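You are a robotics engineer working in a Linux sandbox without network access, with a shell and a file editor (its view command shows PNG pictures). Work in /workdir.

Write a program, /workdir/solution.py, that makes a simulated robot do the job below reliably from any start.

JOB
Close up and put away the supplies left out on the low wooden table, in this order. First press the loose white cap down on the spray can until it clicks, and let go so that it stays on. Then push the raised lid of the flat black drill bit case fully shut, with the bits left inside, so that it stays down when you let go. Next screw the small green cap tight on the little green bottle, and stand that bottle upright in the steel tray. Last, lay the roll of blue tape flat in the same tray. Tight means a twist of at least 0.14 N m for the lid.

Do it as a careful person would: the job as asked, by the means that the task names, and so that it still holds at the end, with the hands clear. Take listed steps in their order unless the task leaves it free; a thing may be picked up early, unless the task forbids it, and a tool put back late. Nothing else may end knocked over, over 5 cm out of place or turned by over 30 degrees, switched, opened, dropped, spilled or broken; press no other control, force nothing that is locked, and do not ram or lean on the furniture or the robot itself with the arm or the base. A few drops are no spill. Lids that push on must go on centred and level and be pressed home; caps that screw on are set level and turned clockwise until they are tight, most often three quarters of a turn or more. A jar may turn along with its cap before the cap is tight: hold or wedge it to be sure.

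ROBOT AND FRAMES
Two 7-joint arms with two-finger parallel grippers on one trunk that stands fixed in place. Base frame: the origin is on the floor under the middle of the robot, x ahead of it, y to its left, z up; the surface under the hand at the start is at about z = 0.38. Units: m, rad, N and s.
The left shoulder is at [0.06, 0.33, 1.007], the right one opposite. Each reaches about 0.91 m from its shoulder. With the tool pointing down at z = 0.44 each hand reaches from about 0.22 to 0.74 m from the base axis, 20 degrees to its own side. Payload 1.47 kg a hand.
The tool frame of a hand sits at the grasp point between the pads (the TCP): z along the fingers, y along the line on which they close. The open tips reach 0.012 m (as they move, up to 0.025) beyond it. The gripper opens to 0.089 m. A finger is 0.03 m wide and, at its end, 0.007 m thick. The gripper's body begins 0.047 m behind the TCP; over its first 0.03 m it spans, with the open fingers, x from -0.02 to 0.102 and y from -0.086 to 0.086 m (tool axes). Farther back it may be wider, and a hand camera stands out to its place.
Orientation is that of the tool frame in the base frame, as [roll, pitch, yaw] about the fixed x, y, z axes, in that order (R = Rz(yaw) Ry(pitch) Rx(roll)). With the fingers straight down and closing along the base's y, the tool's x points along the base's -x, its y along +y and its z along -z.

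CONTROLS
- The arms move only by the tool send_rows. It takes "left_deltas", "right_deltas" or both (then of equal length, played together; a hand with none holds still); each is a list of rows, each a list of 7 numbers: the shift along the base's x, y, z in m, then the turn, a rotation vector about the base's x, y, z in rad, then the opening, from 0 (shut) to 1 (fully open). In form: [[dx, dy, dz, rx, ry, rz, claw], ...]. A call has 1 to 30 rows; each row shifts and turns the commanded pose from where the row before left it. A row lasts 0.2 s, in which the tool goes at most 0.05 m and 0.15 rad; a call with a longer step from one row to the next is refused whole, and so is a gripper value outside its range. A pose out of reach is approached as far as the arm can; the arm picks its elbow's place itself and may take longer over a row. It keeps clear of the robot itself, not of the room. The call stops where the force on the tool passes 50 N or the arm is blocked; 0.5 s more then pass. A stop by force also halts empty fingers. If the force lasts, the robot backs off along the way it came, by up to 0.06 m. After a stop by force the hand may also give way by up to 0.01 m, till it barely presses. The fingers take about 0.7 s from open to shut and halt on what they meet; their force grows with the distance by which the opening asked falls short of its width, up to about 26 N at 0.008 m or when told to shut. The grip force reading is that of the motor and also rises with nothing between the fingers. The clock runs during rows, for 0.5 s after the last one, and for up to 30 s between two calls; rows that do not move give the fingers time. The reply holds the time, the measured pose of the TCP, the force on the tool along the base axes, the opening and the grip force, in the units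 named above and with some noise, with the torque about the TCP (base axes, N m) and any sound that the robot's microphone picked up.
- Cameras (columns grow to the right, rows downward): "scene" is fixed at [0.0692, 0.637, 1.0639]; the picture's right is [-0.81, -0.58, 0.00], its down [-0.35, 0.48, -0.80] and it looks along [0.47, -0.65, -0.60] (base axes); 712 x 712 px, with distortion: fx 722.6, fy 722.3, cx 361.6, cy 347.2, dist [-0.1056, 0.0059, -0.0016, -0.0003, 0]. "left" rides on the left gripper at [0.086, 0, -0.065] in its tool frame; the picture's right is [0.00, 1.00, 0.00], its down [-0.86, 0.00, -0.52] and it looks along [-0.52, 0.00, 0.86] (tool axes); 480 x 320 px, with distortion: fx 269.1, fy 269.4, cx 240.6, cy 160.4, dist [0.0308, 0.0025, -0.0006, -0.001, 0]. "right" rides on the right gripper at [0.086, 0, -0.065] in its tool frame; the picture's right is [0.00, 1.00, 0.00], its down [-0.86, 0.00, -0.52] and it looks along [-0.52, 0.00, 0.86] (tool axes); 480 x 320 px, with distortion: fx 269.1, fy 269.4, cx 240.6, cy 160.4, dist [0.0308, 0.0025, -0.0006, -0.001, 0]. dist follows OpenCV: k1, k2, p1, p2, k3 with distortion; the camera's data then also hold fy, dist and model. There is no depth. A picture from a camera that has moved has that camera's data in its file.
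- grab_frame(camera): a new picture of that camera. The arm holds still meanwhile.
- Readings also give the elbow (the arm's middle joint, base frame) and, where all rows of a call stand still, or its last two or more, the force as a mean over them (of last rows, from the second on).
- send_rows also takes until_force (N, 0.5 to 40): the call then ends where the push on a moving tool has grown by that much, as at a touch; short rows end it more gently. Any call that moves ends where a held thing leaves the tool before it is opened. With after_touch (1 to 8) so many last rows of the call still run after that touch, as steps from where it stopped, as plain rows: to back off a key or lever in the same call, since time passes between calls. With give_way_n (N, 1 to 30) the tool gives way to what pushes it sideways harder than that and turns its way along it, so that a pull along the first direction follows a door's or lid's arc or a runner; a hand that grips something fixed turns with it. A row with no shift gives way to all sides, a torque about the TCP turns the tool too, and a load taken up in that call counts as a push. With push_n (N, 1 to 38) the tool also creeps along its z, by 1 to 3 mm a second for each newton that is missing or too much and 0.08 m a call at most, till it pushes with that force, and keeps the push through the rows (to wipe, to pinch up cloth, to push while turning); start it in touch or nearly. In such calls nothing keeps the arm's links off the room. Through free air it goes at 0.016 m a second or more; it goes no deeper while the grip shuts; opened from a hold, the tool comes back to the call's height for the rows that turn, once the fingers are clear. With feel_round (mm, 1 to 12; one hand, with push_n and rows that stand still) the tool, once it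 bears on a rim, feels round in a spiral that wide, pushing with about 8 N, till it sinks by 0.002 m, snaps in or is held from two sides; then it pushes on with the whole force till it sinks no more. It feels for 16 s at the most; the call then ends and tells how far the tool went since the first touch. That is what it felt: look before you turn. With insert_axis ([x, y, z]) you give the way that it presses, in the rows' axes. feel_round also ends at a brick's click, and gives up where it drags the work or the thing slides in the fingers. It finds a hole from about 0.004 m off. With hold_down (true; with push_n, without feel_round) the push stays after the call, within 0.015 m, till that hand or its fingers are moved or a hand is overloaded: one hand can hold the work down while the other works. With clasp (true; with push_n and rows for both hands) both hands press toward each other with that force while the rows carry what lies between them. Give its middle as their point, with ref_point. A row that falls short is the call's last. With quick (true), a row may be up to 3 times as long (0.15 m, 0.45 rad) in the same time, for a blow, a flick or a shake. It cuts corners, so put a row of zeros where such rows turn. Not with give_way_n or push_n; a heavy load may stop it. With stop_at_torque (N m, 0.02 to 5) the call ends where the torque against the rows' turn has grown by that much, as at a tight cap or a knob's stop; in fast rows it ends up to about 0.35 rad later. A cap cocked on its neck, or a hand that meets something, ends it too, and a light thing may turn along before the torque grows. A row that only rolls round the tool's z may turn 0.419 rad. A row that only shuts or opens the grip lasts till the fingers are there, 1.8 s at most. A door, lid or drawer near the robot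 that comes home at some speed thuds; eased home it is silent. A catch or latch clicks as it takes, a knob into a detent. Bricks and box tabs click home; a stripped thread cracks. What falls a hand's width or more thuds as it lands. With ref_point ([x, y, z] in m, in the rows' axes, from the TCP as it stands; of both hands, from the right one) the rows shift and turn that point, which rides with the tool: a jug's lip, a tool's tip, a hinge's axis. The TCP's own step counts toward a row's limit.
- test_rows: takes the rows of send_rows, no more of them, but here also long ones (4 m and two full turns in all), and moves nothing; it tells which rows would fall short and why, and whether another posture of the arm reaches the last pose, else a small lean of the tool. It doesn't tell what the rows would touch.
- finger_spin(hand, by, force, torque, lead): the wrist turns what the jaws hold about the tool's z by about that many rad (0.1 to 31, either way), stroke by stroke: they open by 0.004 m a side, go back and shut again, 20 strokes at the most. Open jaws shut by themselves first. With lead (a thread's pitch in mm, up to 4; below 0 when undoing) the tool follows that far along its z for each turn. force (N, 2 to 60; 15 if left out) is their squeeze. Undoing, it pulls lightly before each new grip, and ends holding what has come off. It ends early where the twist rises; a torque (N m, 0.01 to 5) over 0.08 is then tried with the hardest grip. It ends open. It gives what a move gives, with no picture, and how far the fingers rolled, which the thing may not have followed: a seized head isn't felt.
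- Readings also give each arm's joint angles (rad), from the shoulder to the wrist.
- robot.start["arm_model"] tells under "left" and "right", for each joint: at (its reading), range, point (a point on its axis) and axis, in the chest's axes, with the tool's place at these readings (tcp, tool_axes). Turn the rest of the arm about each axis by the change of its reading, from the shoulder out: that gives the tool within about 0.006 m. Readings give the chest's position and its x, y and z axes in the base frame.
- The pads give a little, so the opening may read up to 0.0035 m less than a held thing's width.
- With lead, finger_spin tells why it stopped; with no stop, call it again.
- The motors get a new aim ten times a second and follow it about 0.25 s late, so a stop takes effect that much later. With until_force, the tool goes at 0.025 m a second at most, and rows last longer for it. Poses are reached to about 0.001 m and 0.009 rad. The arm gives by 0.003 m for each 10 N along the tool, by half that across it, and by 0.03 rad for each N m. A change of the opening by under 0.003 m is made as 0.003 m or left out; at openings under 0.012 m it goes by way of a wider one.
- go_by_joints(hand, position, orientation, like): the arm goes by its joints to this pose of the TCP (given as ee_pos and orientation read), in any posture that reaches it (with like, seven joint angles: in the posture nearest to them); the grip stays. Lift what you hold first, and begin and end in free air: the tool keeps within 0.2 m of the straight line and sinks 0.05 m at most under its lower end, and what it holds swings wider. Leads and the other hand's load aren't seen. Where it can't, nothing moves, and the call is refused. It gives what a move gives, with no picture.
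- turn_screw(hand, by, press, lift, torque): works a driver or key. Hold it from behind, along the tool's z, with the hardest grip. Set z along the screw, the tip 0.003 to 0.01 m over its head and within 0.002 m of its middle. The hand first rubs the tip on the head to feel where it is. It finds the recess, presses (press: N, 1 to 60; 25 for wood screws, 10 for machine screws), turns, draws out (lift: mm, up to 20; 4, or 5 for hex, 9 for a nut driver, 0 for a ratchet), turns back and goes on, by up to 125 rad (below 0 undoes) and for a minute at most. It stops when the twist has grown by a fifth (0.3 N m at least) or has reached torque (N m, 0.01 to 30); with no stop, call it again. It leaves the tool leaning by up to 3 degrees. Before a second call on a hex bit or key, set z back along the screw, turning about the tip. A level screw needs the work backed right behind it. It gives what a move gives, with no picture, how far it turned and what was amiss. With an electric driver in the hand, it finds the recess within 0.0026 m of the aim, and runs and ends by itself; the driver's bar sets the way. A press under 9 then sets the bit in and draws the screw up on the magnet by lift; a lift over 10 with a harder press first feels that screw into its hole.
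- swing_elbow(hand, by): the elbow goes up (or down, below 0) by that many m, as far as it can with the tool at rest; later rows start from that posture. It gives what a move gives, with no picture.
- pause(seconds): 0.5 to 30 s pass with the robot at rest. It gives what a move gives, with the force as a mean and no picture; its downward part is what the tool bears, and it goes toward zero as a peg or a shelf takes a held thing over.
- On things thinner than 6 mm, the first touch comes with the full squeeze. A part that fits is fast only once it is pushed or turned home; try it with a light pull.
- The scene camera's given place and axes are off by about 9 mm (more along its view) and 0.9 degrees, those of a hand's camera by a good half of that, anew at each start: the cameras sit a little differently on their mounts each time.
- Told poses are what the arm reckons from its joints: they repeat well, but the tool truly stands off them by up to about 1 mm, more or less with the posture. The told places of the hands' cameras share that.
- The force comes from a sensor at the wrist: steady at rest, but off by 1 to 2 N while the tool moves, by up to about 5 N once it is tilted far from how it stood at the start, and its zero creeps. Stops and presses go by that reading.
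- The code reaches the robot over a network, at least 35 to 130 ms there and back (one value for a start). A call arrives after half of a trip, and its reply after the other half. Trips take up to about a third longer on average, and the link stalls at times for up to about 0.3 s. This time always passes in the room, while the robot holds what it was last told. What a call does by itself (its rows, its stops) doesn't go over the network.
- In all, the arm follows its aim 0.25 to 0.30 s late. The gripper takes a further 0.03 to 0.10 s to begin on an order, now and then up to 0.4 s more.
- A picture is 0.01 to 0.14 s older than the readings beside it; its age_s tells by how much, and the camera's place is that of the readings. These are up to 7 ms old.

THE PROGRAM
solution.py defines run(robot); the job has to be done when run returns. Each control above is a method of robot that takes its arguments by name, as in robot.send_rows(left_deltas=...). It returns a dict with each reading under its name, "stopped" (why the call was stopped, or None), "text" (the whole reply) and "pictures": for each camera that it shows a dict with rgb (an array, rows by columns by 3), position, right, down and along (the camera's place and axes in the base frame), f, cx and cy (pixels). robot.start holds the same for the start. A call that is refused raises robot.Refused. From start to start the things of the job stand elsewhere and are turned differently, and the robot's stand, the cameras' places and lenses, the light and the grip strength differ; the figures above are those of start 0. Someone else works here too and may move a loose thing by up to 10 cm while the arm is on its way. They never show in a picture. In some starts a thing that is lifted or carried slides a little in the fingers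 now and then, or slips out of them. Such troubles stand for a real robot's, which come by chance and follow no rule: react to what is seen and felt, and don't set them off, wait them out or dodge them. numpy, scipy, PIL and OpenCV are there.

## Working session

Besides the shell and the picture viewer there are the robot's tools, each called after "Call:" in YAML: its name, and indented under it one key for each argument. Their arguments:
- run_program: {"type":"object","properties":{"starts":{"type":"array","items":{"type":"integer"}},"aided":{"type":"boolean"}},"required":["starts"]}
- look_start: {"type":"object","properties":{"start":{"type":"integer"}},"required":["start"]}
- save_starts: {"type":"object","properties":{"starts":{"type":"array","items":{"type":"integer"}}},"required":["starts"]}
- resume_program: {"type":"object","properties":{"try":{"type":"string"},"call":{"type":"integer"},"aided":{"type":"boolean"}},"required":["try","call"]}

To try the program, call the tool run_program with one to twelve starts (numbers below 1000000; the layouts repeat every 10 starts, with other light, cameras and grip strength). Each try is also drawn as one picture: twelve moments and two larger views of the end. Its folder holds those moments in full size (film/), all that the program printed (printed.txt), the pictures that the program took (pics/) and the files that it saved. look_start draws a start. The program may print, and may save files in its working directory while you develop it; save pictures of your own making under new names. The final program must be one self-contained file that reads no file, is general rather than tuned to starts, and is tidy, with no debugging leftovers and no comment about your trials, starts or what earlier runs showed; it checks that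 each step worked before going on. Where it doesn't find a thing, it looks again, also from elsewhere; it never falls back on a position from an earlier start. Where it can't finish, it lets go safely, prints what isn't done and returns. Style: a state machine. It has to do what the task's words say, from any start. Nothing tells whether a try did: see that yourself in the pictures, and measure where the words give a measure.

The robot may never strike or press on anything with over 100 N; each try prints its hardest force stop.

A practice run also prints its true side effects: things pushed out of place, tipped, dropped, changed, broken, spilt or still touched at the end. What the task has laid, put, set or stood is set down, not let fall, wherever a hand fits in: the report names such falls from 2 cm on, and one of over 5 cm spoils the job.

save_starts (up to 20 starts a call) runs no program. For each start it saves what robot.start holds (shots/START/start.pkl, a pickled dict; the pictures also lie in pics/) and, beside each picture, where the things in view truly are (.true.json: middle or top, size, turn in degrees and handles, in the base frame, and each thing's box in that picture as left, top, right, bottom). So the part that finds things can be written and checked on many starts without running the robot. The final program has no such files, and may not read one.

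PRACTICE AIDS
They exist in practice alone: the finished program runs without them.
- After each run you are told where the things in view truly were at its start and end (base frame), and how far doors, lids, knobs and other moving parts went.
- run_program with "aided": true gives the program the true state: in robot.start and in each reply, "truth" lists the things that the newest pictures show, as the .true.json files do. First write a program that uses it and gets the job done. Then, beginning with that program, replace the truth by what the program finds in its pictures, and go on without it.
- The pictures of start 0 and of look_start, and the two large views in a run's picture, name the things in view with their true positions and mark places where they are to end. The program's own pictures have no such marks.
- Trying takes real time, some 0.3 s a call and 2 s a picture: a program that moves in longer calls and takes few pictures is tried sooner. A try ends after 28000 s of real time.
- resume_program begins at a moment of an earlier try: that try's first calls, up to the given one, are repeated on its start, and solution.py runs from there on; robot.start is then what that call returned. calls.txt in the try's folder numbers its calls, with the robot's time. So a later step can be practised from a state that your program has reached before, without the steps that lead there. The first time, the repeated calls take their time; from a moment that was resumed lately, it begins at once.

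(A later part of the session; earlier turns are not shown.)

View /workdir/runs/059_start428/film.png

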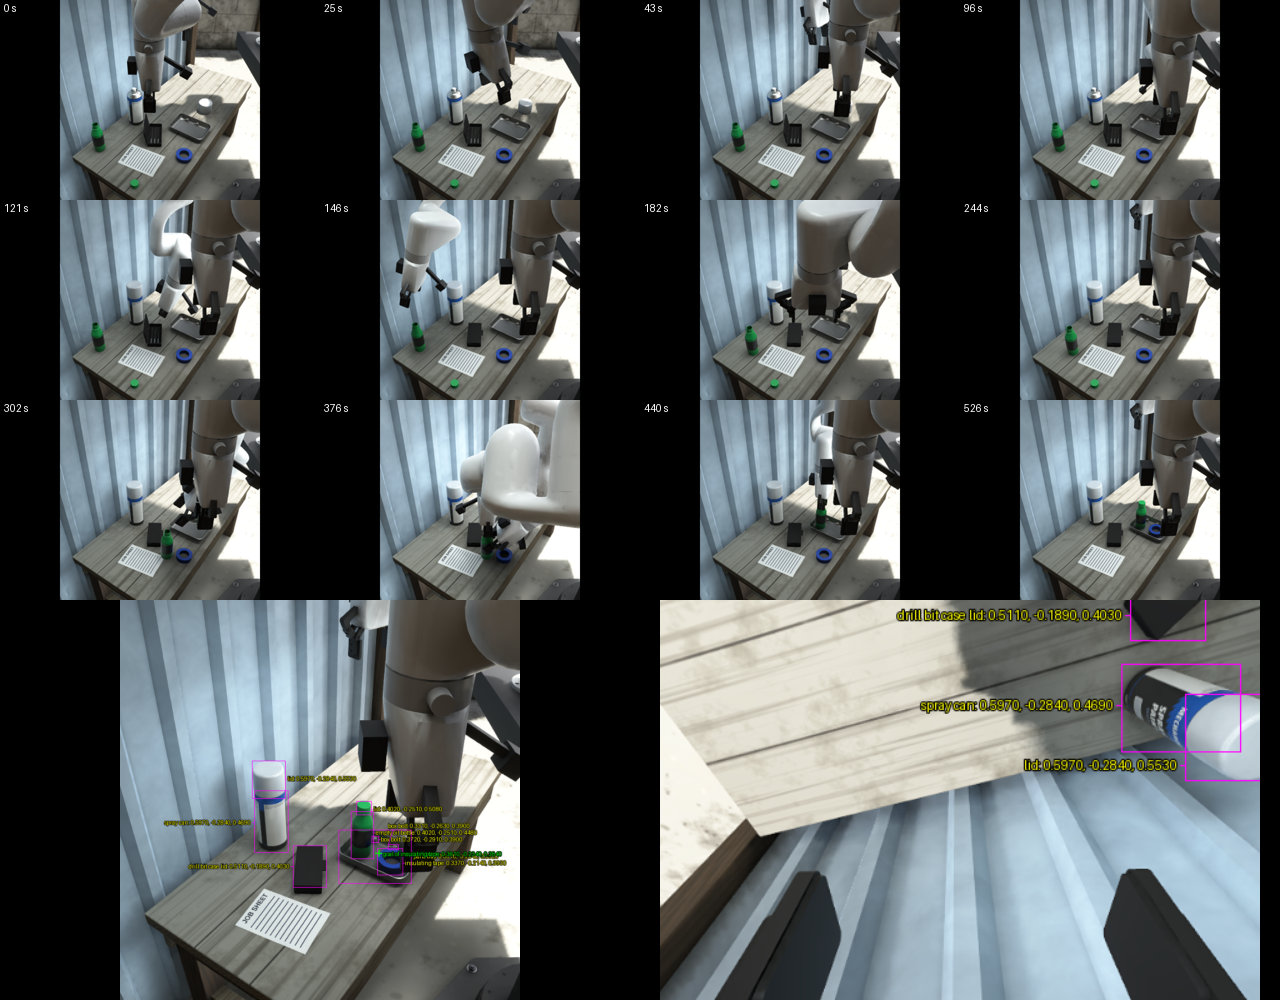

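```bash
cd /workdir; sed -n 140,760p solution.py | cut -c1-130 | head -c 29500
```

```text
    `clear` the pixels that the fingers leave free, and `burnt` those where glare leaves nothing to see.
    """

    def __init__(self, picture, mount, fingers, load=None):
        self.lens = np.array([[picture['f'], 0, picture['cx']], [0, picture['fy'], picture['cy']], [0, 0, 1]])
        self.told = np.array(picture['position']), np.array([picture[k] for k in ('right', 'down', 'along')]).T
        self.mount, self.sway, self.load = mount, np.zeros(6), load
        rgb, inside = (cv2.undistort(image.astype(np.float32), self.lens, np.array(picture['dist']))
                       for image in (picture['rgb'], np.ones(picture['rgb'].shape[:2])))
        self.tints = np.log(cv2.GaussianBlur(rgb, (0, 0), 0.7) + 12) @ TINTS.T
        self.clear = cv2.erode(np.float32(inside > 0.99), np.ones((5, 5)), borderValue=0)
        self.burnt = cv2.erode(np.float32(rgb.min(-1) > 232), np.ones((5, 5)))
        for corners in fingers:
            self.hide(self.clear, corners, 0.0)
        gx, gy = (cv2.Sobel(self.tints, -1, *order, scale=1 / 8) for order in ((1, 0), (0, 1)))
        strength = (gx * gx + gy * gy).sum(2)[..., None] + EDGE ** 2
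        edges = np.stack([gx * gx - gy * gy, 2 * gx * gy], -1).sum(2) / strength
        self.edges = {blur: cv2.GaussianBlur(edges, (0, 0), blur) for blur in (FINE, COARSE)}

    @property
    def eye(self):
        return self.told[0] + self.told[1] @ (self.mount + self.sway)[:3]

    @property
    def axes(self):
        return self.told[1] @ Rotation.from_rotvec((self.mount + self.sway)[3:]).as_matrix()

    def project(self, points):
        scaled = (points - self.eye.astype(points.dtype)) @ (self.axes @ self.lens.T).astype(points.dtype)
        return np.float32(scaled[..., :2] / np.maximum(scaled[..., 2:], 0.01))

    def hide(self, mask, corners, value):
        """Marks what a convex body with these corners covers."""
        corners = corners[(corners - self.eye) @ self.axes[:, 2] > 0.01]
        if len(corners):
            hull = cv2.convexHull(np.int32(self.project(corners)))
            cv2.fillConvexPoly(mask, hull, value)
            cv2.polylines(mask, [hull], True, value, 4)

    def shift_on_table(self, points):
        """How the points seen on the table move (x, y) with each of the six errors of the camera's place."""
        rays = points - self.eye
        shifts, turns = np.broadcast_to(self.axes.T, (len(rays), 3, 3)), np.cross(self.axes.T, rays[:, None])
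        moves = np.concatenate([shifts, turns], 1)
        return np.swapaxes(moves - moves[..., 2:] * (rays / rays[:, 2:])[:, None], 1, 2)[:, :2]


def sample(image, pixels):
    """The picture's values at pixels (an array of any shape); zero outside it."""
    flat = pixels.reshape(-1, 2)
    rows = np.pad(flat, ((0, 1024 - len(flat) % 1024), (0, 0))).reshape(-1, 1024, 2)
    values = cv2.remap(image, rows, None, cv2.INTER_LINEAR)
    return values.reshape(-1, *image.shape[2:])[:len(flat)].reshape(pixels.shape[:-1] + image.shape[2:])


def table_map(step):
    """Points on the plane of the table top, all over the arms' reach."""
    x, y = np.meshgrid(np.arange(0.1, 0.9, step), np.arange(-0.7, 0.7, step))
    return np.stack([x, y, np.full_like(x, TABLE)], -1).astype(np.float32)


def wall_line(views):
    """The heading and the distance of the wall: it looks bluer than the table that stands against it."""
    offsets, best = np.arange(0.35, 0.95, 0.003), (0.0, None)
    lines = grid(offsets, np.linspace(-0.6, 0.6, 61), [TABLE]).reshape(len(offsets), -1, 3)
    for yaw in np.arange(-1.4, 1.4, 0.01):
        points, fit = np.float32(lines @ turned(yaw).T), 0.0
        for view in views:
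            pixels = view.project(points)
            blue, clear = sample(view.tints, pixels)[..., 2], sample(view.clear, pixels)
            step = 2 * (blue[5:-3] - blue[3:-5]) + blue[8:] - blue[:-8]
            fit = fit + np.sum(np.tanh(step / 0.4) * clear[8:] * clear[:-8], 1)
        best = max(best, (fit.max(), (yaw, offsets[fit.argmax() + 4] + WALL_GAP)), key=lambda item: item[0])
    return best[1] if best[0] > 8 * len(views) else None


def grain_matches(views, wall, reach):
    """Patches of the table top that two views both show: (views, place, shift, how sharply it is told)."""
    step, half = 0.00125, 14
    points, maps = table_map(step), []
    for view in views:
        pixels = view.project(points)
        grey = sample(view.tints, pixels)[..., 0]
        detail = cv2.GaussianBlur(grey, (0, 0), 1.0) - cv2.GaussianBlur(grey, (0, 0), 3.5)
        detail /= np.sqrt(cv2.GaussianBlur(detail ** 2, (0, 0), 4.0) + 0.01 ** 2)
        usable = (sample(view.clear, pixels) > 0.9) & (apart(points, view.eye) < 1.3 * (view.eye[2] - TABLE))
        usable &= np.abs(points @ heading(wall[0]) - wall[1] + TABLE_DEPTH / 2) < TABLE_DEPTH / 2 + 0.01
        maps.append((detail, cv2.erode(np.uint8(usable), np.ones((2 * half + 7,) * 2), borderValue=0)))
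    matches, wide = [], half + reach
    for (a, (first, in_first)), (b, (second, in_second)) in itertools.combinations(enumerate(maps), 2):
        for i, j in wide + 20 * np.argwhere((in_first & in_second)[wide:-wide:20, wide:-wide:20]):
            fit = cv2.matchTemplate(second[i - wide:i + wide, j - wide:j + wide],
                                    first[i - half:i + half, j - half:j + half], cv2.TM_CCOEFF_NORMED)
            row, column = np.unravel_index(fit[1:-1, 1:-1].argmax(), (2 * reach - 1,) * 2)
            top = fit[row:row + 3, column:column + 3]
            cross = (top[0, 2] + top[2, 0] - top[0, 0] - top[2, 2]) / 4
            bend = [[-np.diff(top[1], 2)[0], cross], [cross, -np.diff(top[:, 1], 2)[0]]]
            if top[1, 1] > 0.6 and top.argmax() == 4 and np.linalg.det(bend) > 1e-8:
                fine = np.linalg.solve(bend, [top[1, 2] - top[1, 0], top[2, 1] - top[0, 1]]) / 2
                shift = step * (np.array([column, row]) + 1 - reach + np.clip(fine, -1, 1))
                sharpness = np.linalg.cholesky(bend).T / (step * np.sqrt(1.05 - top[1, 1]))
                matches.append((a, b, points[i, j], shift, sharpness))
    return [np.array(column) for column in zip(*matches)]


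def calibrate(views, wall):
    """Corrects the cameras' mounts so that the grain of the table top falls together in all views."""
    count = len(views)
    shared = np.kron([[a.mount is b.mount for b in views] for a in views], np.diag([0.003 ** 2] * 3 + [0.006 ** 2] * 3))
    spread = shared + np.kron(np.eye(count), np.diag([0.0004 ** 2] * 3 + [0.0006 ** 2] * 3))
    for reach, scales in ((16, (12, 8, 5, 3, 2, 1, 1)), (5, (2, 1, 0.5, 0.5)), (3, (0.5, 0.5))):
        matches = grain_matches(views, wall, reach)
        if not matches:
            return
        first, second, places, shifts, sharpness = matches
        slopes = np.zeros((len(places), 2, count, 6))
        for k, view in enumerate(views):
            slopes[:, :, k] = (1.0 * (first == k) - (second == k))[:, None, None] * view.shift_on_table(places)
        slopes = sharpness @ slopes.reshape(len(places), 2, -1)
        errors = np.concatenate([view.mount + view.sway for view in views])
        wanted = (sharpness @ shifts[..., None])[..., 0] + slopes @ errors
        for scale in scales:
            weights = 1 / (1 + np.sum((wanted - slopes @ errors) ** 2, 1) / scale ** 2) ** 2
            weighed = (slopes * weights[:, None, None]).reshape(-1, 6 * count).T / scale ** 2
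            square = weighed @ slopes.reshape(-1, 6 * count) + np.linalg.inv(spread)
            errors = np.linalg.solve(square, weighed @ wanted.ravel())
        mounts = shared @ np.linalg.solve(spread, errors)
        for view, mount, error in zip(views, mounts.reshape(-1, 6), errors.reshape(-1, 6)):
            view.mount[:], view.sway = mount, error - mount


def finger_corners(position, axes, width):
    """The corners of two boxes round each finger, in the base frame."""
    tip, pad = tip_length(width), width / 2
    boxes = [grid([-0.017, 0.017], [pad - 0.002, pad + 0.011], [tip + 0.002, tip - 0.06]),
             grid([-0.02, 0.02], [pad - 0.002, pad + 0.03], [tip - 0.032, tip - 0.07])]
    return [position + (box * [1, side, 1]) @ axes.T for box in boxes for side in (-1, 1)]


# ---------------------------------------------------------------- shapes

# A paint says how a surface differs from wood in brightness, greenness and blueness.
PLAIN, DARK, LIGHT, GREEN, BLUE = np.float32([[0, 0, 0], [-1, 0, 0], [0.5, 0, 0], [0, 1, 0], [0, 0, 1]])
RING = heading(np.arange(32) * np.pi / 16)
CEILING = 2.0


def lathe(paint, *rings):
    return np.concatenate([radius * RING + height * UP for radius, height in rings]), paint


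def slab(paint, x, y, corner, *heights):
    rim = corner * RING + np.sign(RING + 0.01 * np.roll(RING, -8, 0)) * [x - corner, y - corner, 0]
    return np.concatenate([rim + height * UP for height in heights]), paint


def white_cap_shape(cap, foot=0.0):
    """The rounded edge of its top tells how high a lifted cap is, but is too soft to tell how far off it stands."""
    rim, top = (0.0328, foot), (0.0293, foot + 0.051)
    edge = [lathe(PLAIN, rim if cap.fallen == 2 else top)] if cap.at[2] > TABLE + 0.01 else []
    return [lathe(PLAIN, rim, (0.0317, foot + 0.048), top), *edge]


def green_cap_shape(_, foot=0.0):
    return [lathe(GREEN, (0.0136, foot), (0.0136, foot + 0.0155)), lathe(GREEN, (0.0136, foot + 0.0155))]


def tape_shape(_):
    return [lathe(BLUE, (0.031, 0.0), (0.031, 0.019)), lathe(BLUE, (0.031, 0.019)), lathe(BLUE, (0.0183, 0.019))]


def can_shape(can):
    body = [lathe(PLAIN, (0.032, 0.0), (0.032, 0.133)), lathe(BLUE, (0.032, 0.133), (0.032, 0.147))]
    dome = [lathe(PLAIN, (0.032, 0.147), (0.0125, 0.166)), lathe(PLAIN, (0.013, 0.167)),
            lathe(PLAIN, (0.008, 0.167), (0.008, 0.177))]
    return body + (white_cap_shape(can, 0.147) if can.closed else dome)


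def bottle_shape(bottle):
    body = [lathe(GREEN, (0.021, 0.0), (0.021, 0.0285)), lathe(DARK / 2, (0.021, 0.0285), (0.021, 0.0755)),
            lathe(GREEN, (0.021, 0.0755), (0.021, 0.086), (0.012, 0.11)), lathe(GREEN, (0.0135, 0.1115))]
    neck = [lathe(GREEN, (0.0105, 0.1115), (0.0105, 0.128)), lathe(GREEN + DARK, (0.0095, 0.128))]
    return body + (green_cap_shape(bottle, 0.1155) if bottle.closed else neck)


def case_shape(case):
    hinge, swing = np.multiply(CASE_SIZE, [1, 0, 1]), Rotation.from_euler('y', case.lid)
    tab = grid([-0.0355, -0.027], [-0.0145, 0.0145], [0.021, 0.024])
    lid, _ = slab(DARK, 0.027, 0.059, 0.002, 0.02, 0.025)
    box = slab(DARK, 0.0275, 0.059, 0.002, 0.0, 0.0195)
    return [box] + [(hinge + swing.apply(part - hinge), DARK) for part in (tab, lid)]


def tray_shape(_):
    return [slab(LIGHT, 0.0805, 0.0555, 0.0215, 0.0235), slab(DARK / 2, 0.0775, 0.0525, 0.0185, 0.0235)]


SHAPES = {CAN: can_shape, BOTTLE: bottle_shape, CASE: case_shape, TRAY: tray_shape, TAPE: tape_shape,
          GREEN_CAP: green_cap_shape, WHITE_CAP: white_cap_shape}


def parts_of(thing):
    """The thing as convex parts (corners, paint) in the base frame, from the bottom up."""
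    ahead = unit(np.cross(heading(thing.yaw + QUARTER), thing.axis))
    axes = np.array([ahead, thing.squeeze * np.cross(thing.axis, ahead), thing.axis])
    return [(thing.at + corners @ axes, paint) for corners, paint in SHAPES[thing.name](thing)]


def outline(view, parts, count):
    """About so many points on the edges that these parts show in a view: places, normals, steps in paint, spacing."""
    hulls = []
    for corners, _ in parts:
        pixels = view.project(corners)
        order = cv2.convexHull(pixels, returnPoints=False)[:, 0]
        order = np.append(order, order[0])
        sides = np.diff(pixels[order], axis=0)
        way = np.append(0.0, np.cumsum(np.linalg.norm(sides, axis=1)))
        hulls.append((corners[order], pixels[order[:-1]], unit(sides[:, ::-1] * [1, -1]), way))
    spacing, rows = 0.6 * sum(way[-1] for *_, way in hulls) / count + 1e-3, []
    for k, (corners, _, normals, way) in enumerate(hulls):
        at = np.arange(spacing / 2, way[-1], spacing)
        rows.append(np.column_stack([*(np.interp(at, way, column) for column in corners.T),
                                     normals[np.searchsorted(way, at) - 1], np.full(len(at), k)]))
    rows = np.concatenate(rows)
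    points, normals, own = rows[:, :3], rows[:, 3:5], rows[:, 5].astype(int)
    pixels, beyond = view.project(points), np.zeros((len(rows), 3))
    shown = np.ones(len(rows), bool)
    for k, (_, corners, sides, _) in enumerate(hulls):
        on, past = ((p @ sides.T - np.sum(corners * sides, 1)).max(1) for p in (pixels, pixels + 2 * normals))
        shown &= (own >= k) | (on > 0.5)
        beyond[(own != k) & (past < 0)] = parts[k][1]
    steps = np.array([paint for _, paint in parts])[own] - beyond
    return np.float32(points[shown]), np.float32(normals[shown]), np.float32(steps[shown]), spacing


class Matcher:
    """Fits the shape of one thing to the edges in some views, leaving out what other things hide."""

    def __init__(self, views, others, held=False):
        self.views, self.depths = views, []
        parts = sorted((corners for other in others for corners, _ in parts_of(other)), key=lambda c: c[:, 2].max())
        for view in views:
            depth = np.full_like(view.clear, CEILING)
            for corners in parts:
                view.hide(depth, corners, CEILING - corners[:, 2].max() - 0.01)
            for corners, _ in parts_of(view.load) if view.load and not held else ():
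                view.hide(depth, corners, 0.0)
            self.depths.append(depth * view.clear * (1 - view.burnt))

    def fits(self, thing, shifts, blur, count):
        """For each view: how much of the shifted thing's outline is borne out, how much could be, and its spacing."""
        parts, shifts = parts_of(thing), np.float32(shifts)[:, None]
        for view, depth in zip(self.views, self.depths):
            points, normals, steps, spacing = outline(view, parts, count)
            pixels = view.project(points + shifts)
            shown = sample(depth, pixels) + points[:, 2] > CEILING
            if shown.any():
                x, y = normals.T
                edges = sample(view.edges[blur], pixels)
                fits = edges[..., 0] * (x * x - y * y) + edges[..., 1] * 2 * x * y
                painted, weights = steps.any(1), np.linalg.norm(steps, axis=1)
                outward = (1 + blur) * normals[painted]
                inner, outer = (sample(view.tints, pixels[:, painted] + side * outward) for side in (-1, 1))
                agrees = np.einsum('spc,pc->sp', inner - outer, unit(steps[painted]))
                fits[:, painted] += weights[painted] * np.tanh(agrees / 0.4)
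                yield np.sum(fits * shown, 1), shown @ (1 + weights), spacing

    def scores(self, thing, shifts, blur, count):
        """How well the thing fits (at most 1) when shifted by each of these."""
        fit, most = np.zeros(len(shifts)), 0.2 * count * np.sqrt(len(self.views))
        for borne_out, shown, _ in self.fits(thing, shifts, blur, count):
            fit, most = fit + borne_out, most + shown
        return fit / most

    def guesses(self, variants, places, step, count):
        """The best few of these variants of a thing, each at its own one of these places."""
        rows, tiles = [np.zeros((0, 5))], np.floor(places[:, :2] / (24 * step)) @ [1, 1000]
        for variant, tile in itertools.product(range(len(variants)), np.unique(tiles)):
            near = places[tiles == tile] + variants[variant].at
            scores = self.scores(replace(variants[variant], at=near.mean(0)), near - near.mean(0), COARSE, 40)
            rows.append(np.column_stack([scores, near, np.full(len(near), variant)]))
        rows, found = np.concatenate(rows), []
        while len(rows) and len(found) < count:
            best = rows[rows[:, 0].argmax()]
            found.append(replace(variants[int(best[4])], at=best[1:4]))
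            rows = rows[(apart(rows[:, 1:], best[1:]) > 1.5 * step) | (np.abs(rows[:, 4] - best[4]) > 1)]
        return found

    def refined(self, thing, freedom, blurs=(3.0, 2.0, 1.5, 1.0, 0.8, 0.8)):
        """Draws the thing onto the nearest edges. Each row of `freedom` is a likely shift and turn of it."""
        done, offsets = np.zeros(len(freedom)), np.arange(-9, 9.1, 0.5, dtype=np.float32)
        for blur in blurs:
            parts, square, pull = parts_of(thing), np.eye(len(freedom)), -done
            for view, depth in zip(self.views, self.depths):
                points, normals, steps, _ = outline(view, parts, 160)
                pixels = view.project(points)
                line = pixels[:, None] + offsets[:, None] * normals[:, None]
                tints = sample(view.tints, line)
                fall = tints[:, :-2] - tints[:, 2:]
                size = np.linalg.norm(fall, axis=-1)
                peaks = (size >= np.roll(size, 1, 1)) & (size > np.roll(size, -1, 1))
                peaks &= sample(depth, line[:, 1:-1]) + points[:, 2:] > CEILING
                agrees = np.einsum('ptc,pc->pt', unit(fall), steps)
                strong = peaks * size ** 2 / (size ** 2 + 4 * EDGE ** 2)
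                likely = strong * np.exp(agrees - offsets[1:-1] ** 2 / (2 * blur ** 2))
                likely /= likely.sum(1, keepdims=True) + 0.1
                moves = 0.01 * (freedom[:, None, :3] + np.cross(freedom[:, None, 3:], points - thing.at))
                slopes = np.sum((view.project(points + moves) - view.project(np.float64(points))) * normals, -1) / 0.01
                square = square + 0.2 * (slopes * likely.sum(1)) @ slopes.T
                pull = pull + 0.2 * slopes @ (likely @ offsets[1:-1])
            change = 1.3 * np.linalg.solve(square, pull)
            done, (shift, turn) = done + change, np.split(change @ freedom, 2)
            axis = Rotation.from_rotvec(turn).apply(thing.axis)
            thing = replace(thing, at=thing.at + shift, yaw=thing.yaw + turn[2], axis=axis)
        return thing

    def score(self, thing):
        return self.scores(thing, np.zeros((1, 3)), FINE, 160)[0]

    def evidence(self, thing):
        """The length of edge that speaks for the thing, less what speaks against it."""
        fits = self.fits(thing, np.zeros((1, 3)), FINE, 240)
        return sum(spacing * (fit[0] - 0.35 * most[0]) for fit, most, spacing in fits)


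# ---------------------------------------------------------------- sight

# What a fit has to score where the thing was last seen. Elsewhere it needs STRANGE more;
# a thing that has been missed though it stayed put is hard to make out, and needs FAINT less.
LEAST_SCORE = {TRAY: 0.42, CAN: 0.27, BOTTLE: 0.36, CASE: 0.44, TAPE: 0.48, GREEN_CAP: 0.42, WHITE_CAP: 0.3}
STRANGE, FAINT = 0.07, 0.1
BODY_OF = {WHITE_CAP: CAN, GREEN_CAP: BOTTLE}
LID_ANGLES = (0.0, 0.25, 0.6, 1.0, 1.4, 1.75, 2.05)
ALL_ROUND = np.arange(24) * np.pi / 12
SLIDING = np.diag([0.01, 0.01, 0, 0, 0, 0.1])[[0, 1, 5]]


def states_of(thing):
    """The thing open and closed, as far as it can be either."""
    if thing.name == CASE:
        return [replace(thing, lid=lid, closed=lid == 0) for lid in LID_ANGLES]
    return [replace(thing, closed=closed) for closed in ((False, True) if thing.name in CAP_SEAT else (False,))]


def end_for_end(lying):
    return posed(replace(lying, at=lying.at + HEIGHT[lying.name] * lying.axis), 1, lying.yaw + np.pi)


def mouth_up(cap, views):
    """Whether a standing white cap shows its thin rim, a bright line, on top; None if the top is hardly seen."""
    ring = np.float32(posed(cap, 2, 0.0).at + 0.0323 * RING)
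    offsets, ridges = np.arange(-5, 5.1, 0.5, dtype=np.float32)[:, None], []
    for view in views:
        pixels = view.project(ring)
        normals = unit((np.roll(pixels, 1, 0) - np.roll(pixels, -1, 0))[:, ::-1] * np.float32([1, -1]))
        line = pixels[:, None] + offsets * normals[:, None]
        grey = sample(view.tints, line)[sample(view.clear * (1 - view.burnt), line).min(1) > 0.99, :, 0]
        ridges.extend((grey[:, 5:-5] - np.maximum(grey[:, :-10], grey[:, 10:])).max(1) > 0.04)
    return np.mean(ridges) > 0.4 if len(ridges) > 15 else None


def held_as_seen(view, pivot, resting):
    """The load of a view as it truly lies, or None.

    While it rests on the table its height is known. Once it is lifted it slides up or down
    between the pads far more easily than forth or back, and only the bottle is long enough to swing.
    """
    held, matcher = view.load, Matcher([view], [], held=True)
    ahead, across, _ = turned(held.yaw).T
    long = held.name == BOTTLE
    spread = [0.002, 0.002, 0.0] if resting else [0.0015 if long else 0.0002, 0.0005, 0.004]
    freedom = np.vstack([np.pad(np.diag(spread) @ [ahead, across, UP], ((0, 0), (0, 3))),
                         0.02 * (long and not resting) * np.append(np.cross(across, held.at - pivot), across)])
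    slides = grid(np.arange(-0.008, 0.0081, 0.002), [0.0] if resting else np.arange(-0.02, 0.0141, 0.002)) @ [ahead, UP]

    def doubt(slide):
        return (10 if long or resting else 30) * np.abs(slide @ ahead) + 2 * np.abs(slide @ UP)

    likely = np.argsort(doubt(slides) - matcher.scores(held, slides, COARSE, 80))[:5]
    fits = [matcher.refined(replace(held, at=held.at + slide), freedom) for slide in [0.0, *slides[likely]]]
    best = max(fits, key=lambda fit: matcher.score(fit) - doubt(fit.at - held.at))
    return best if matcher.score(best) > 0.2 else None


class Sight:
    """Takes pictures with the hands' cameras and keeps what the room knows up to date."""

    def __init__(self, robot, room):
        self.robot, self.room, self.things = robot, room, room.things
        self.mounts = {side: np.zeros(6) for side in SHOULDER}
        self.missed, self.faint, self.dropped, self.suspects = set(), set(), set(), {}

    def look(self, arm, resting=False):
        """A new view from this hand. If it holds something, that is measured again too."""
        reply = self.robot.grab_frame(camera=arm.side)
        fingers = finger_corners(arm.pose[:3], arm.axes, arm.read('opening'))
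        view = View(reply['pictures'][arm.side], self.mounts[arm.side], fingers, arm.load and arm.load.held(arm))
        if arm.load:
            self.inspect_load(arm, view, resting)
        return view

    def find_wall(self, views):
        self.room.wall = wall_line(views)
        if not self.room.wall:
            raise Setback('the back edge of the table is not to be seen')

    def places(self, middle, reach, step):
        """Points of the table top round a middle."""
        offsets = np.arange(-(reach // step), reach // step + 1) * step
        places = grid(middle[0] + offsets, middle[1] + offsets, [TABLE])
        depth = self.room.wall[1] - places @ heading(self.room.wall[0])
        on_table = (depth > 0) & (depth < TABLE_DEPTH + 0.02) & (places[:, 0] > 0.18)
        return places[on_table & (apart(places, middle) < reach)]

    def locate(self, name, views, middle, reach, was=None, shut=False):
        """The best fit of a thing within reach of a place, and by how much it scores over the least.

        With `was`, the thing is taken to be turned much like that; with `shut`, to be closed unless it is plainly open.
        """
        matcher = Matcher(views, [thing for thing in self.things.values() if thing.name not in (name, TRAY)])
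        distance = min(view.eye[2] for view in views) - TABLE - HEIGHT.get(name, 0) / 2
        step = (0.017 if name in (CASE, TRAY) else 0.014) * max(distance, 0.08)
        yaws = {TRAY: np.arange(20) * np.pi / 20, CASE: ALL_ROUND}.get(name, [0.0])
        if was and (len(yaws) > 1 or was.fallen == 1):
            yaws = was.yaw + np.array([-0.1, 0.0, 0.1])
        postures = [(was.fallen if was else 0, yaw) for yaw in yaws]
        if name in self.dropped and not was:
            postures += [(1, yaw) for yaw in ALL_ROUND] + [(2, 0.0)] * (name == WHITE_CAP)
        states = states_of(Thing(name, np.zeros(3)))[::5 if name == CASE else 1]
        places = self.places(middle, reach, step)
        if name != TRAY and TRAY in self.things:
            places = places[self.room.free_radius(places, [name, TRAY]) > RADIUS.get(name, CASE_SIZE[0]) - 0.012]
            places[:, 2] += TRAY_FLOOR[2] * self.room.over_tray(places)
        variants = [posed(state, *posture) for state in states for posture in postures]
        guesses = matcher.guesses(variants, places, step, 3 if was else 6) + ([was] if was else [])
        if not guesses:
            return None, -1.0
        freedom = SLIDING[:3 if len(postures) > 1 else 2]
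        best = max((matcher.refined(guess, freedom) for guess in guesses), key=matcher.score)
        ways = [replace(best, yaw=wrap(best.yaw + flip)) for flip in ((0.0, np.pi) if name == CASE else (0.0,))]
        if best.fallen == 1 and not was:
            ways.append(end_for_end(best))
        fits = [matcher.refined(state, freedom) for way in ways for state in states_of(way)]
        best = max(fits, key=lambda fit: matcher.evidence(fit) * (1.15 if shut and fit.closed else 1.0))
        return best, matcher.score(best) - LEAST_SCORE[name] + (FAINT * (name in self.faint) if was else -STRANGE)

    def sided(self, thing, views, was):
        """A white cap that has been dropped may stand on either end. Where the views do not tell, it is as it was."""
        if not thing or thing.name != WHITE_CAP or WHITE_CAP not in self.dropped or thing.fallen == 1:
            return thing
        inverted = mouth_up(thing, views)
        return posed(thing, 2 * bool(was and was.fallen == 2 if inverted is None else inverted), 0.0)

    def note(self, thing):
        """Keeps where a thing is. The tray keeps the nearer of its two like turns; a cap lying about is not on."""
        if thing.name == TRAY and TRAY in self.things:
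            thing.yaw = self.things[TRAY].yaw + wrap(2 * (thing.yaw - self.things[TRAY].yaw)) / 2
        self.things[thing.name] = thing
        for cap, body in BODY_OF.items():
            if cap in self.things and body in self.things:
                self.things[body].closed = False

    def accept(self, name, thing, margin):
        """Keeps a new fit of a known thing if it is good enough. Returns whether it was."""
        if margin < 0:
            self.missed.add(name)
            return False
        if name in self.missed and apart(thing.at, self.things[name].at) < 0.004:
            self.faint.add(name)
        self.missed.discard(name)
        self.note(thing)
        return True

    def confirm(self, name, view, within=0.006):
        """Whether a thing is still where it was, give or take a little; its place is made more exact."""
        was = self.things[name]
        thing, margin = self.locate(name, [view], was.at, within + 0.002, was)
        now = replace(was, at=thing.at, yaw=thing.yaw, axis=thing.axis)
        return apart(now.at, was.at) < within and self.accept(name, now, margin)

    def find(self, name, views, anywhere=False, expected=False):
        """Looks for a thing where it was and then all round there. Returns whether it was found.

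        A thing is expected where the hand has just left it; there a faint likeness will do.
        """
        was = self.things[name]
        thing, margin = self.locate(name, views, was.at, 0.012, was)
        fits = [(thing, margin + FAINT * expected)]
        if anywhere or margin < STRANGE + FAINT * (name in self.faint):
            fits.append(self.locate(name, views, was.at, 0.15))
        thing, margin = max(fits, key=lambda fit: fit[1])
        return self.accept(name, self.sided(thing, views, was), margin)

    def survey(self, views):
        """Finds everything on the table anew. A cap that is nowhere else has to be seen on its can or bottle.

        A faint likeness will do for a thing that was known, or was suspected in other views, at the same place.
        """
        first = not self.room.footprints
        if first:
            calibrate(views, self.room.wall)
            self.room.wall = wall_line(views) or self.room.wall
        else:
            self.dropped |= {name for name in FALLEN_GRASP if name in self.missed or name not in self.things}
        before, self.suspects, missing = {**self.suspects, **self.things}, {}, []
        for name in set(self.things) - {TRAY}:
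            del self.things[name]
        for name in LEAST_SCORE:
            body = self.things.get(BODY_OF.get(name))
            capped = body is not None and body.closed
            if capped and self.room.felt_shut[body.name]:
                continue
            thing, margin = self.locate(name, views, (0.45, 0.0), 0.65, shut=self.room.felt_shut[name])
            again = thing and name in before and apart(thing.at, before[name].at) < 0.005
            if margin > (0.15 if capped else -STRANGE - FAINT if again else 0.0):
                self.note(self.sided(thing, views, again and before[name]))
            elif not capped:
                missing.append(name)
                self.suspects.update({name: thing} if thing else {})
        if missing:
            raise Setback(f'the {missing[0]} is not to be seen')
        if first:
            self.room.footprints = [thing.at for thing in self.things.values()]
            self.room.bolts = self.bolts(views)

    def bolts(self, views):
        """Stretches of the tray's long wall (both ends, in its frame) where small parts break up the edges."""
        tray, a
```

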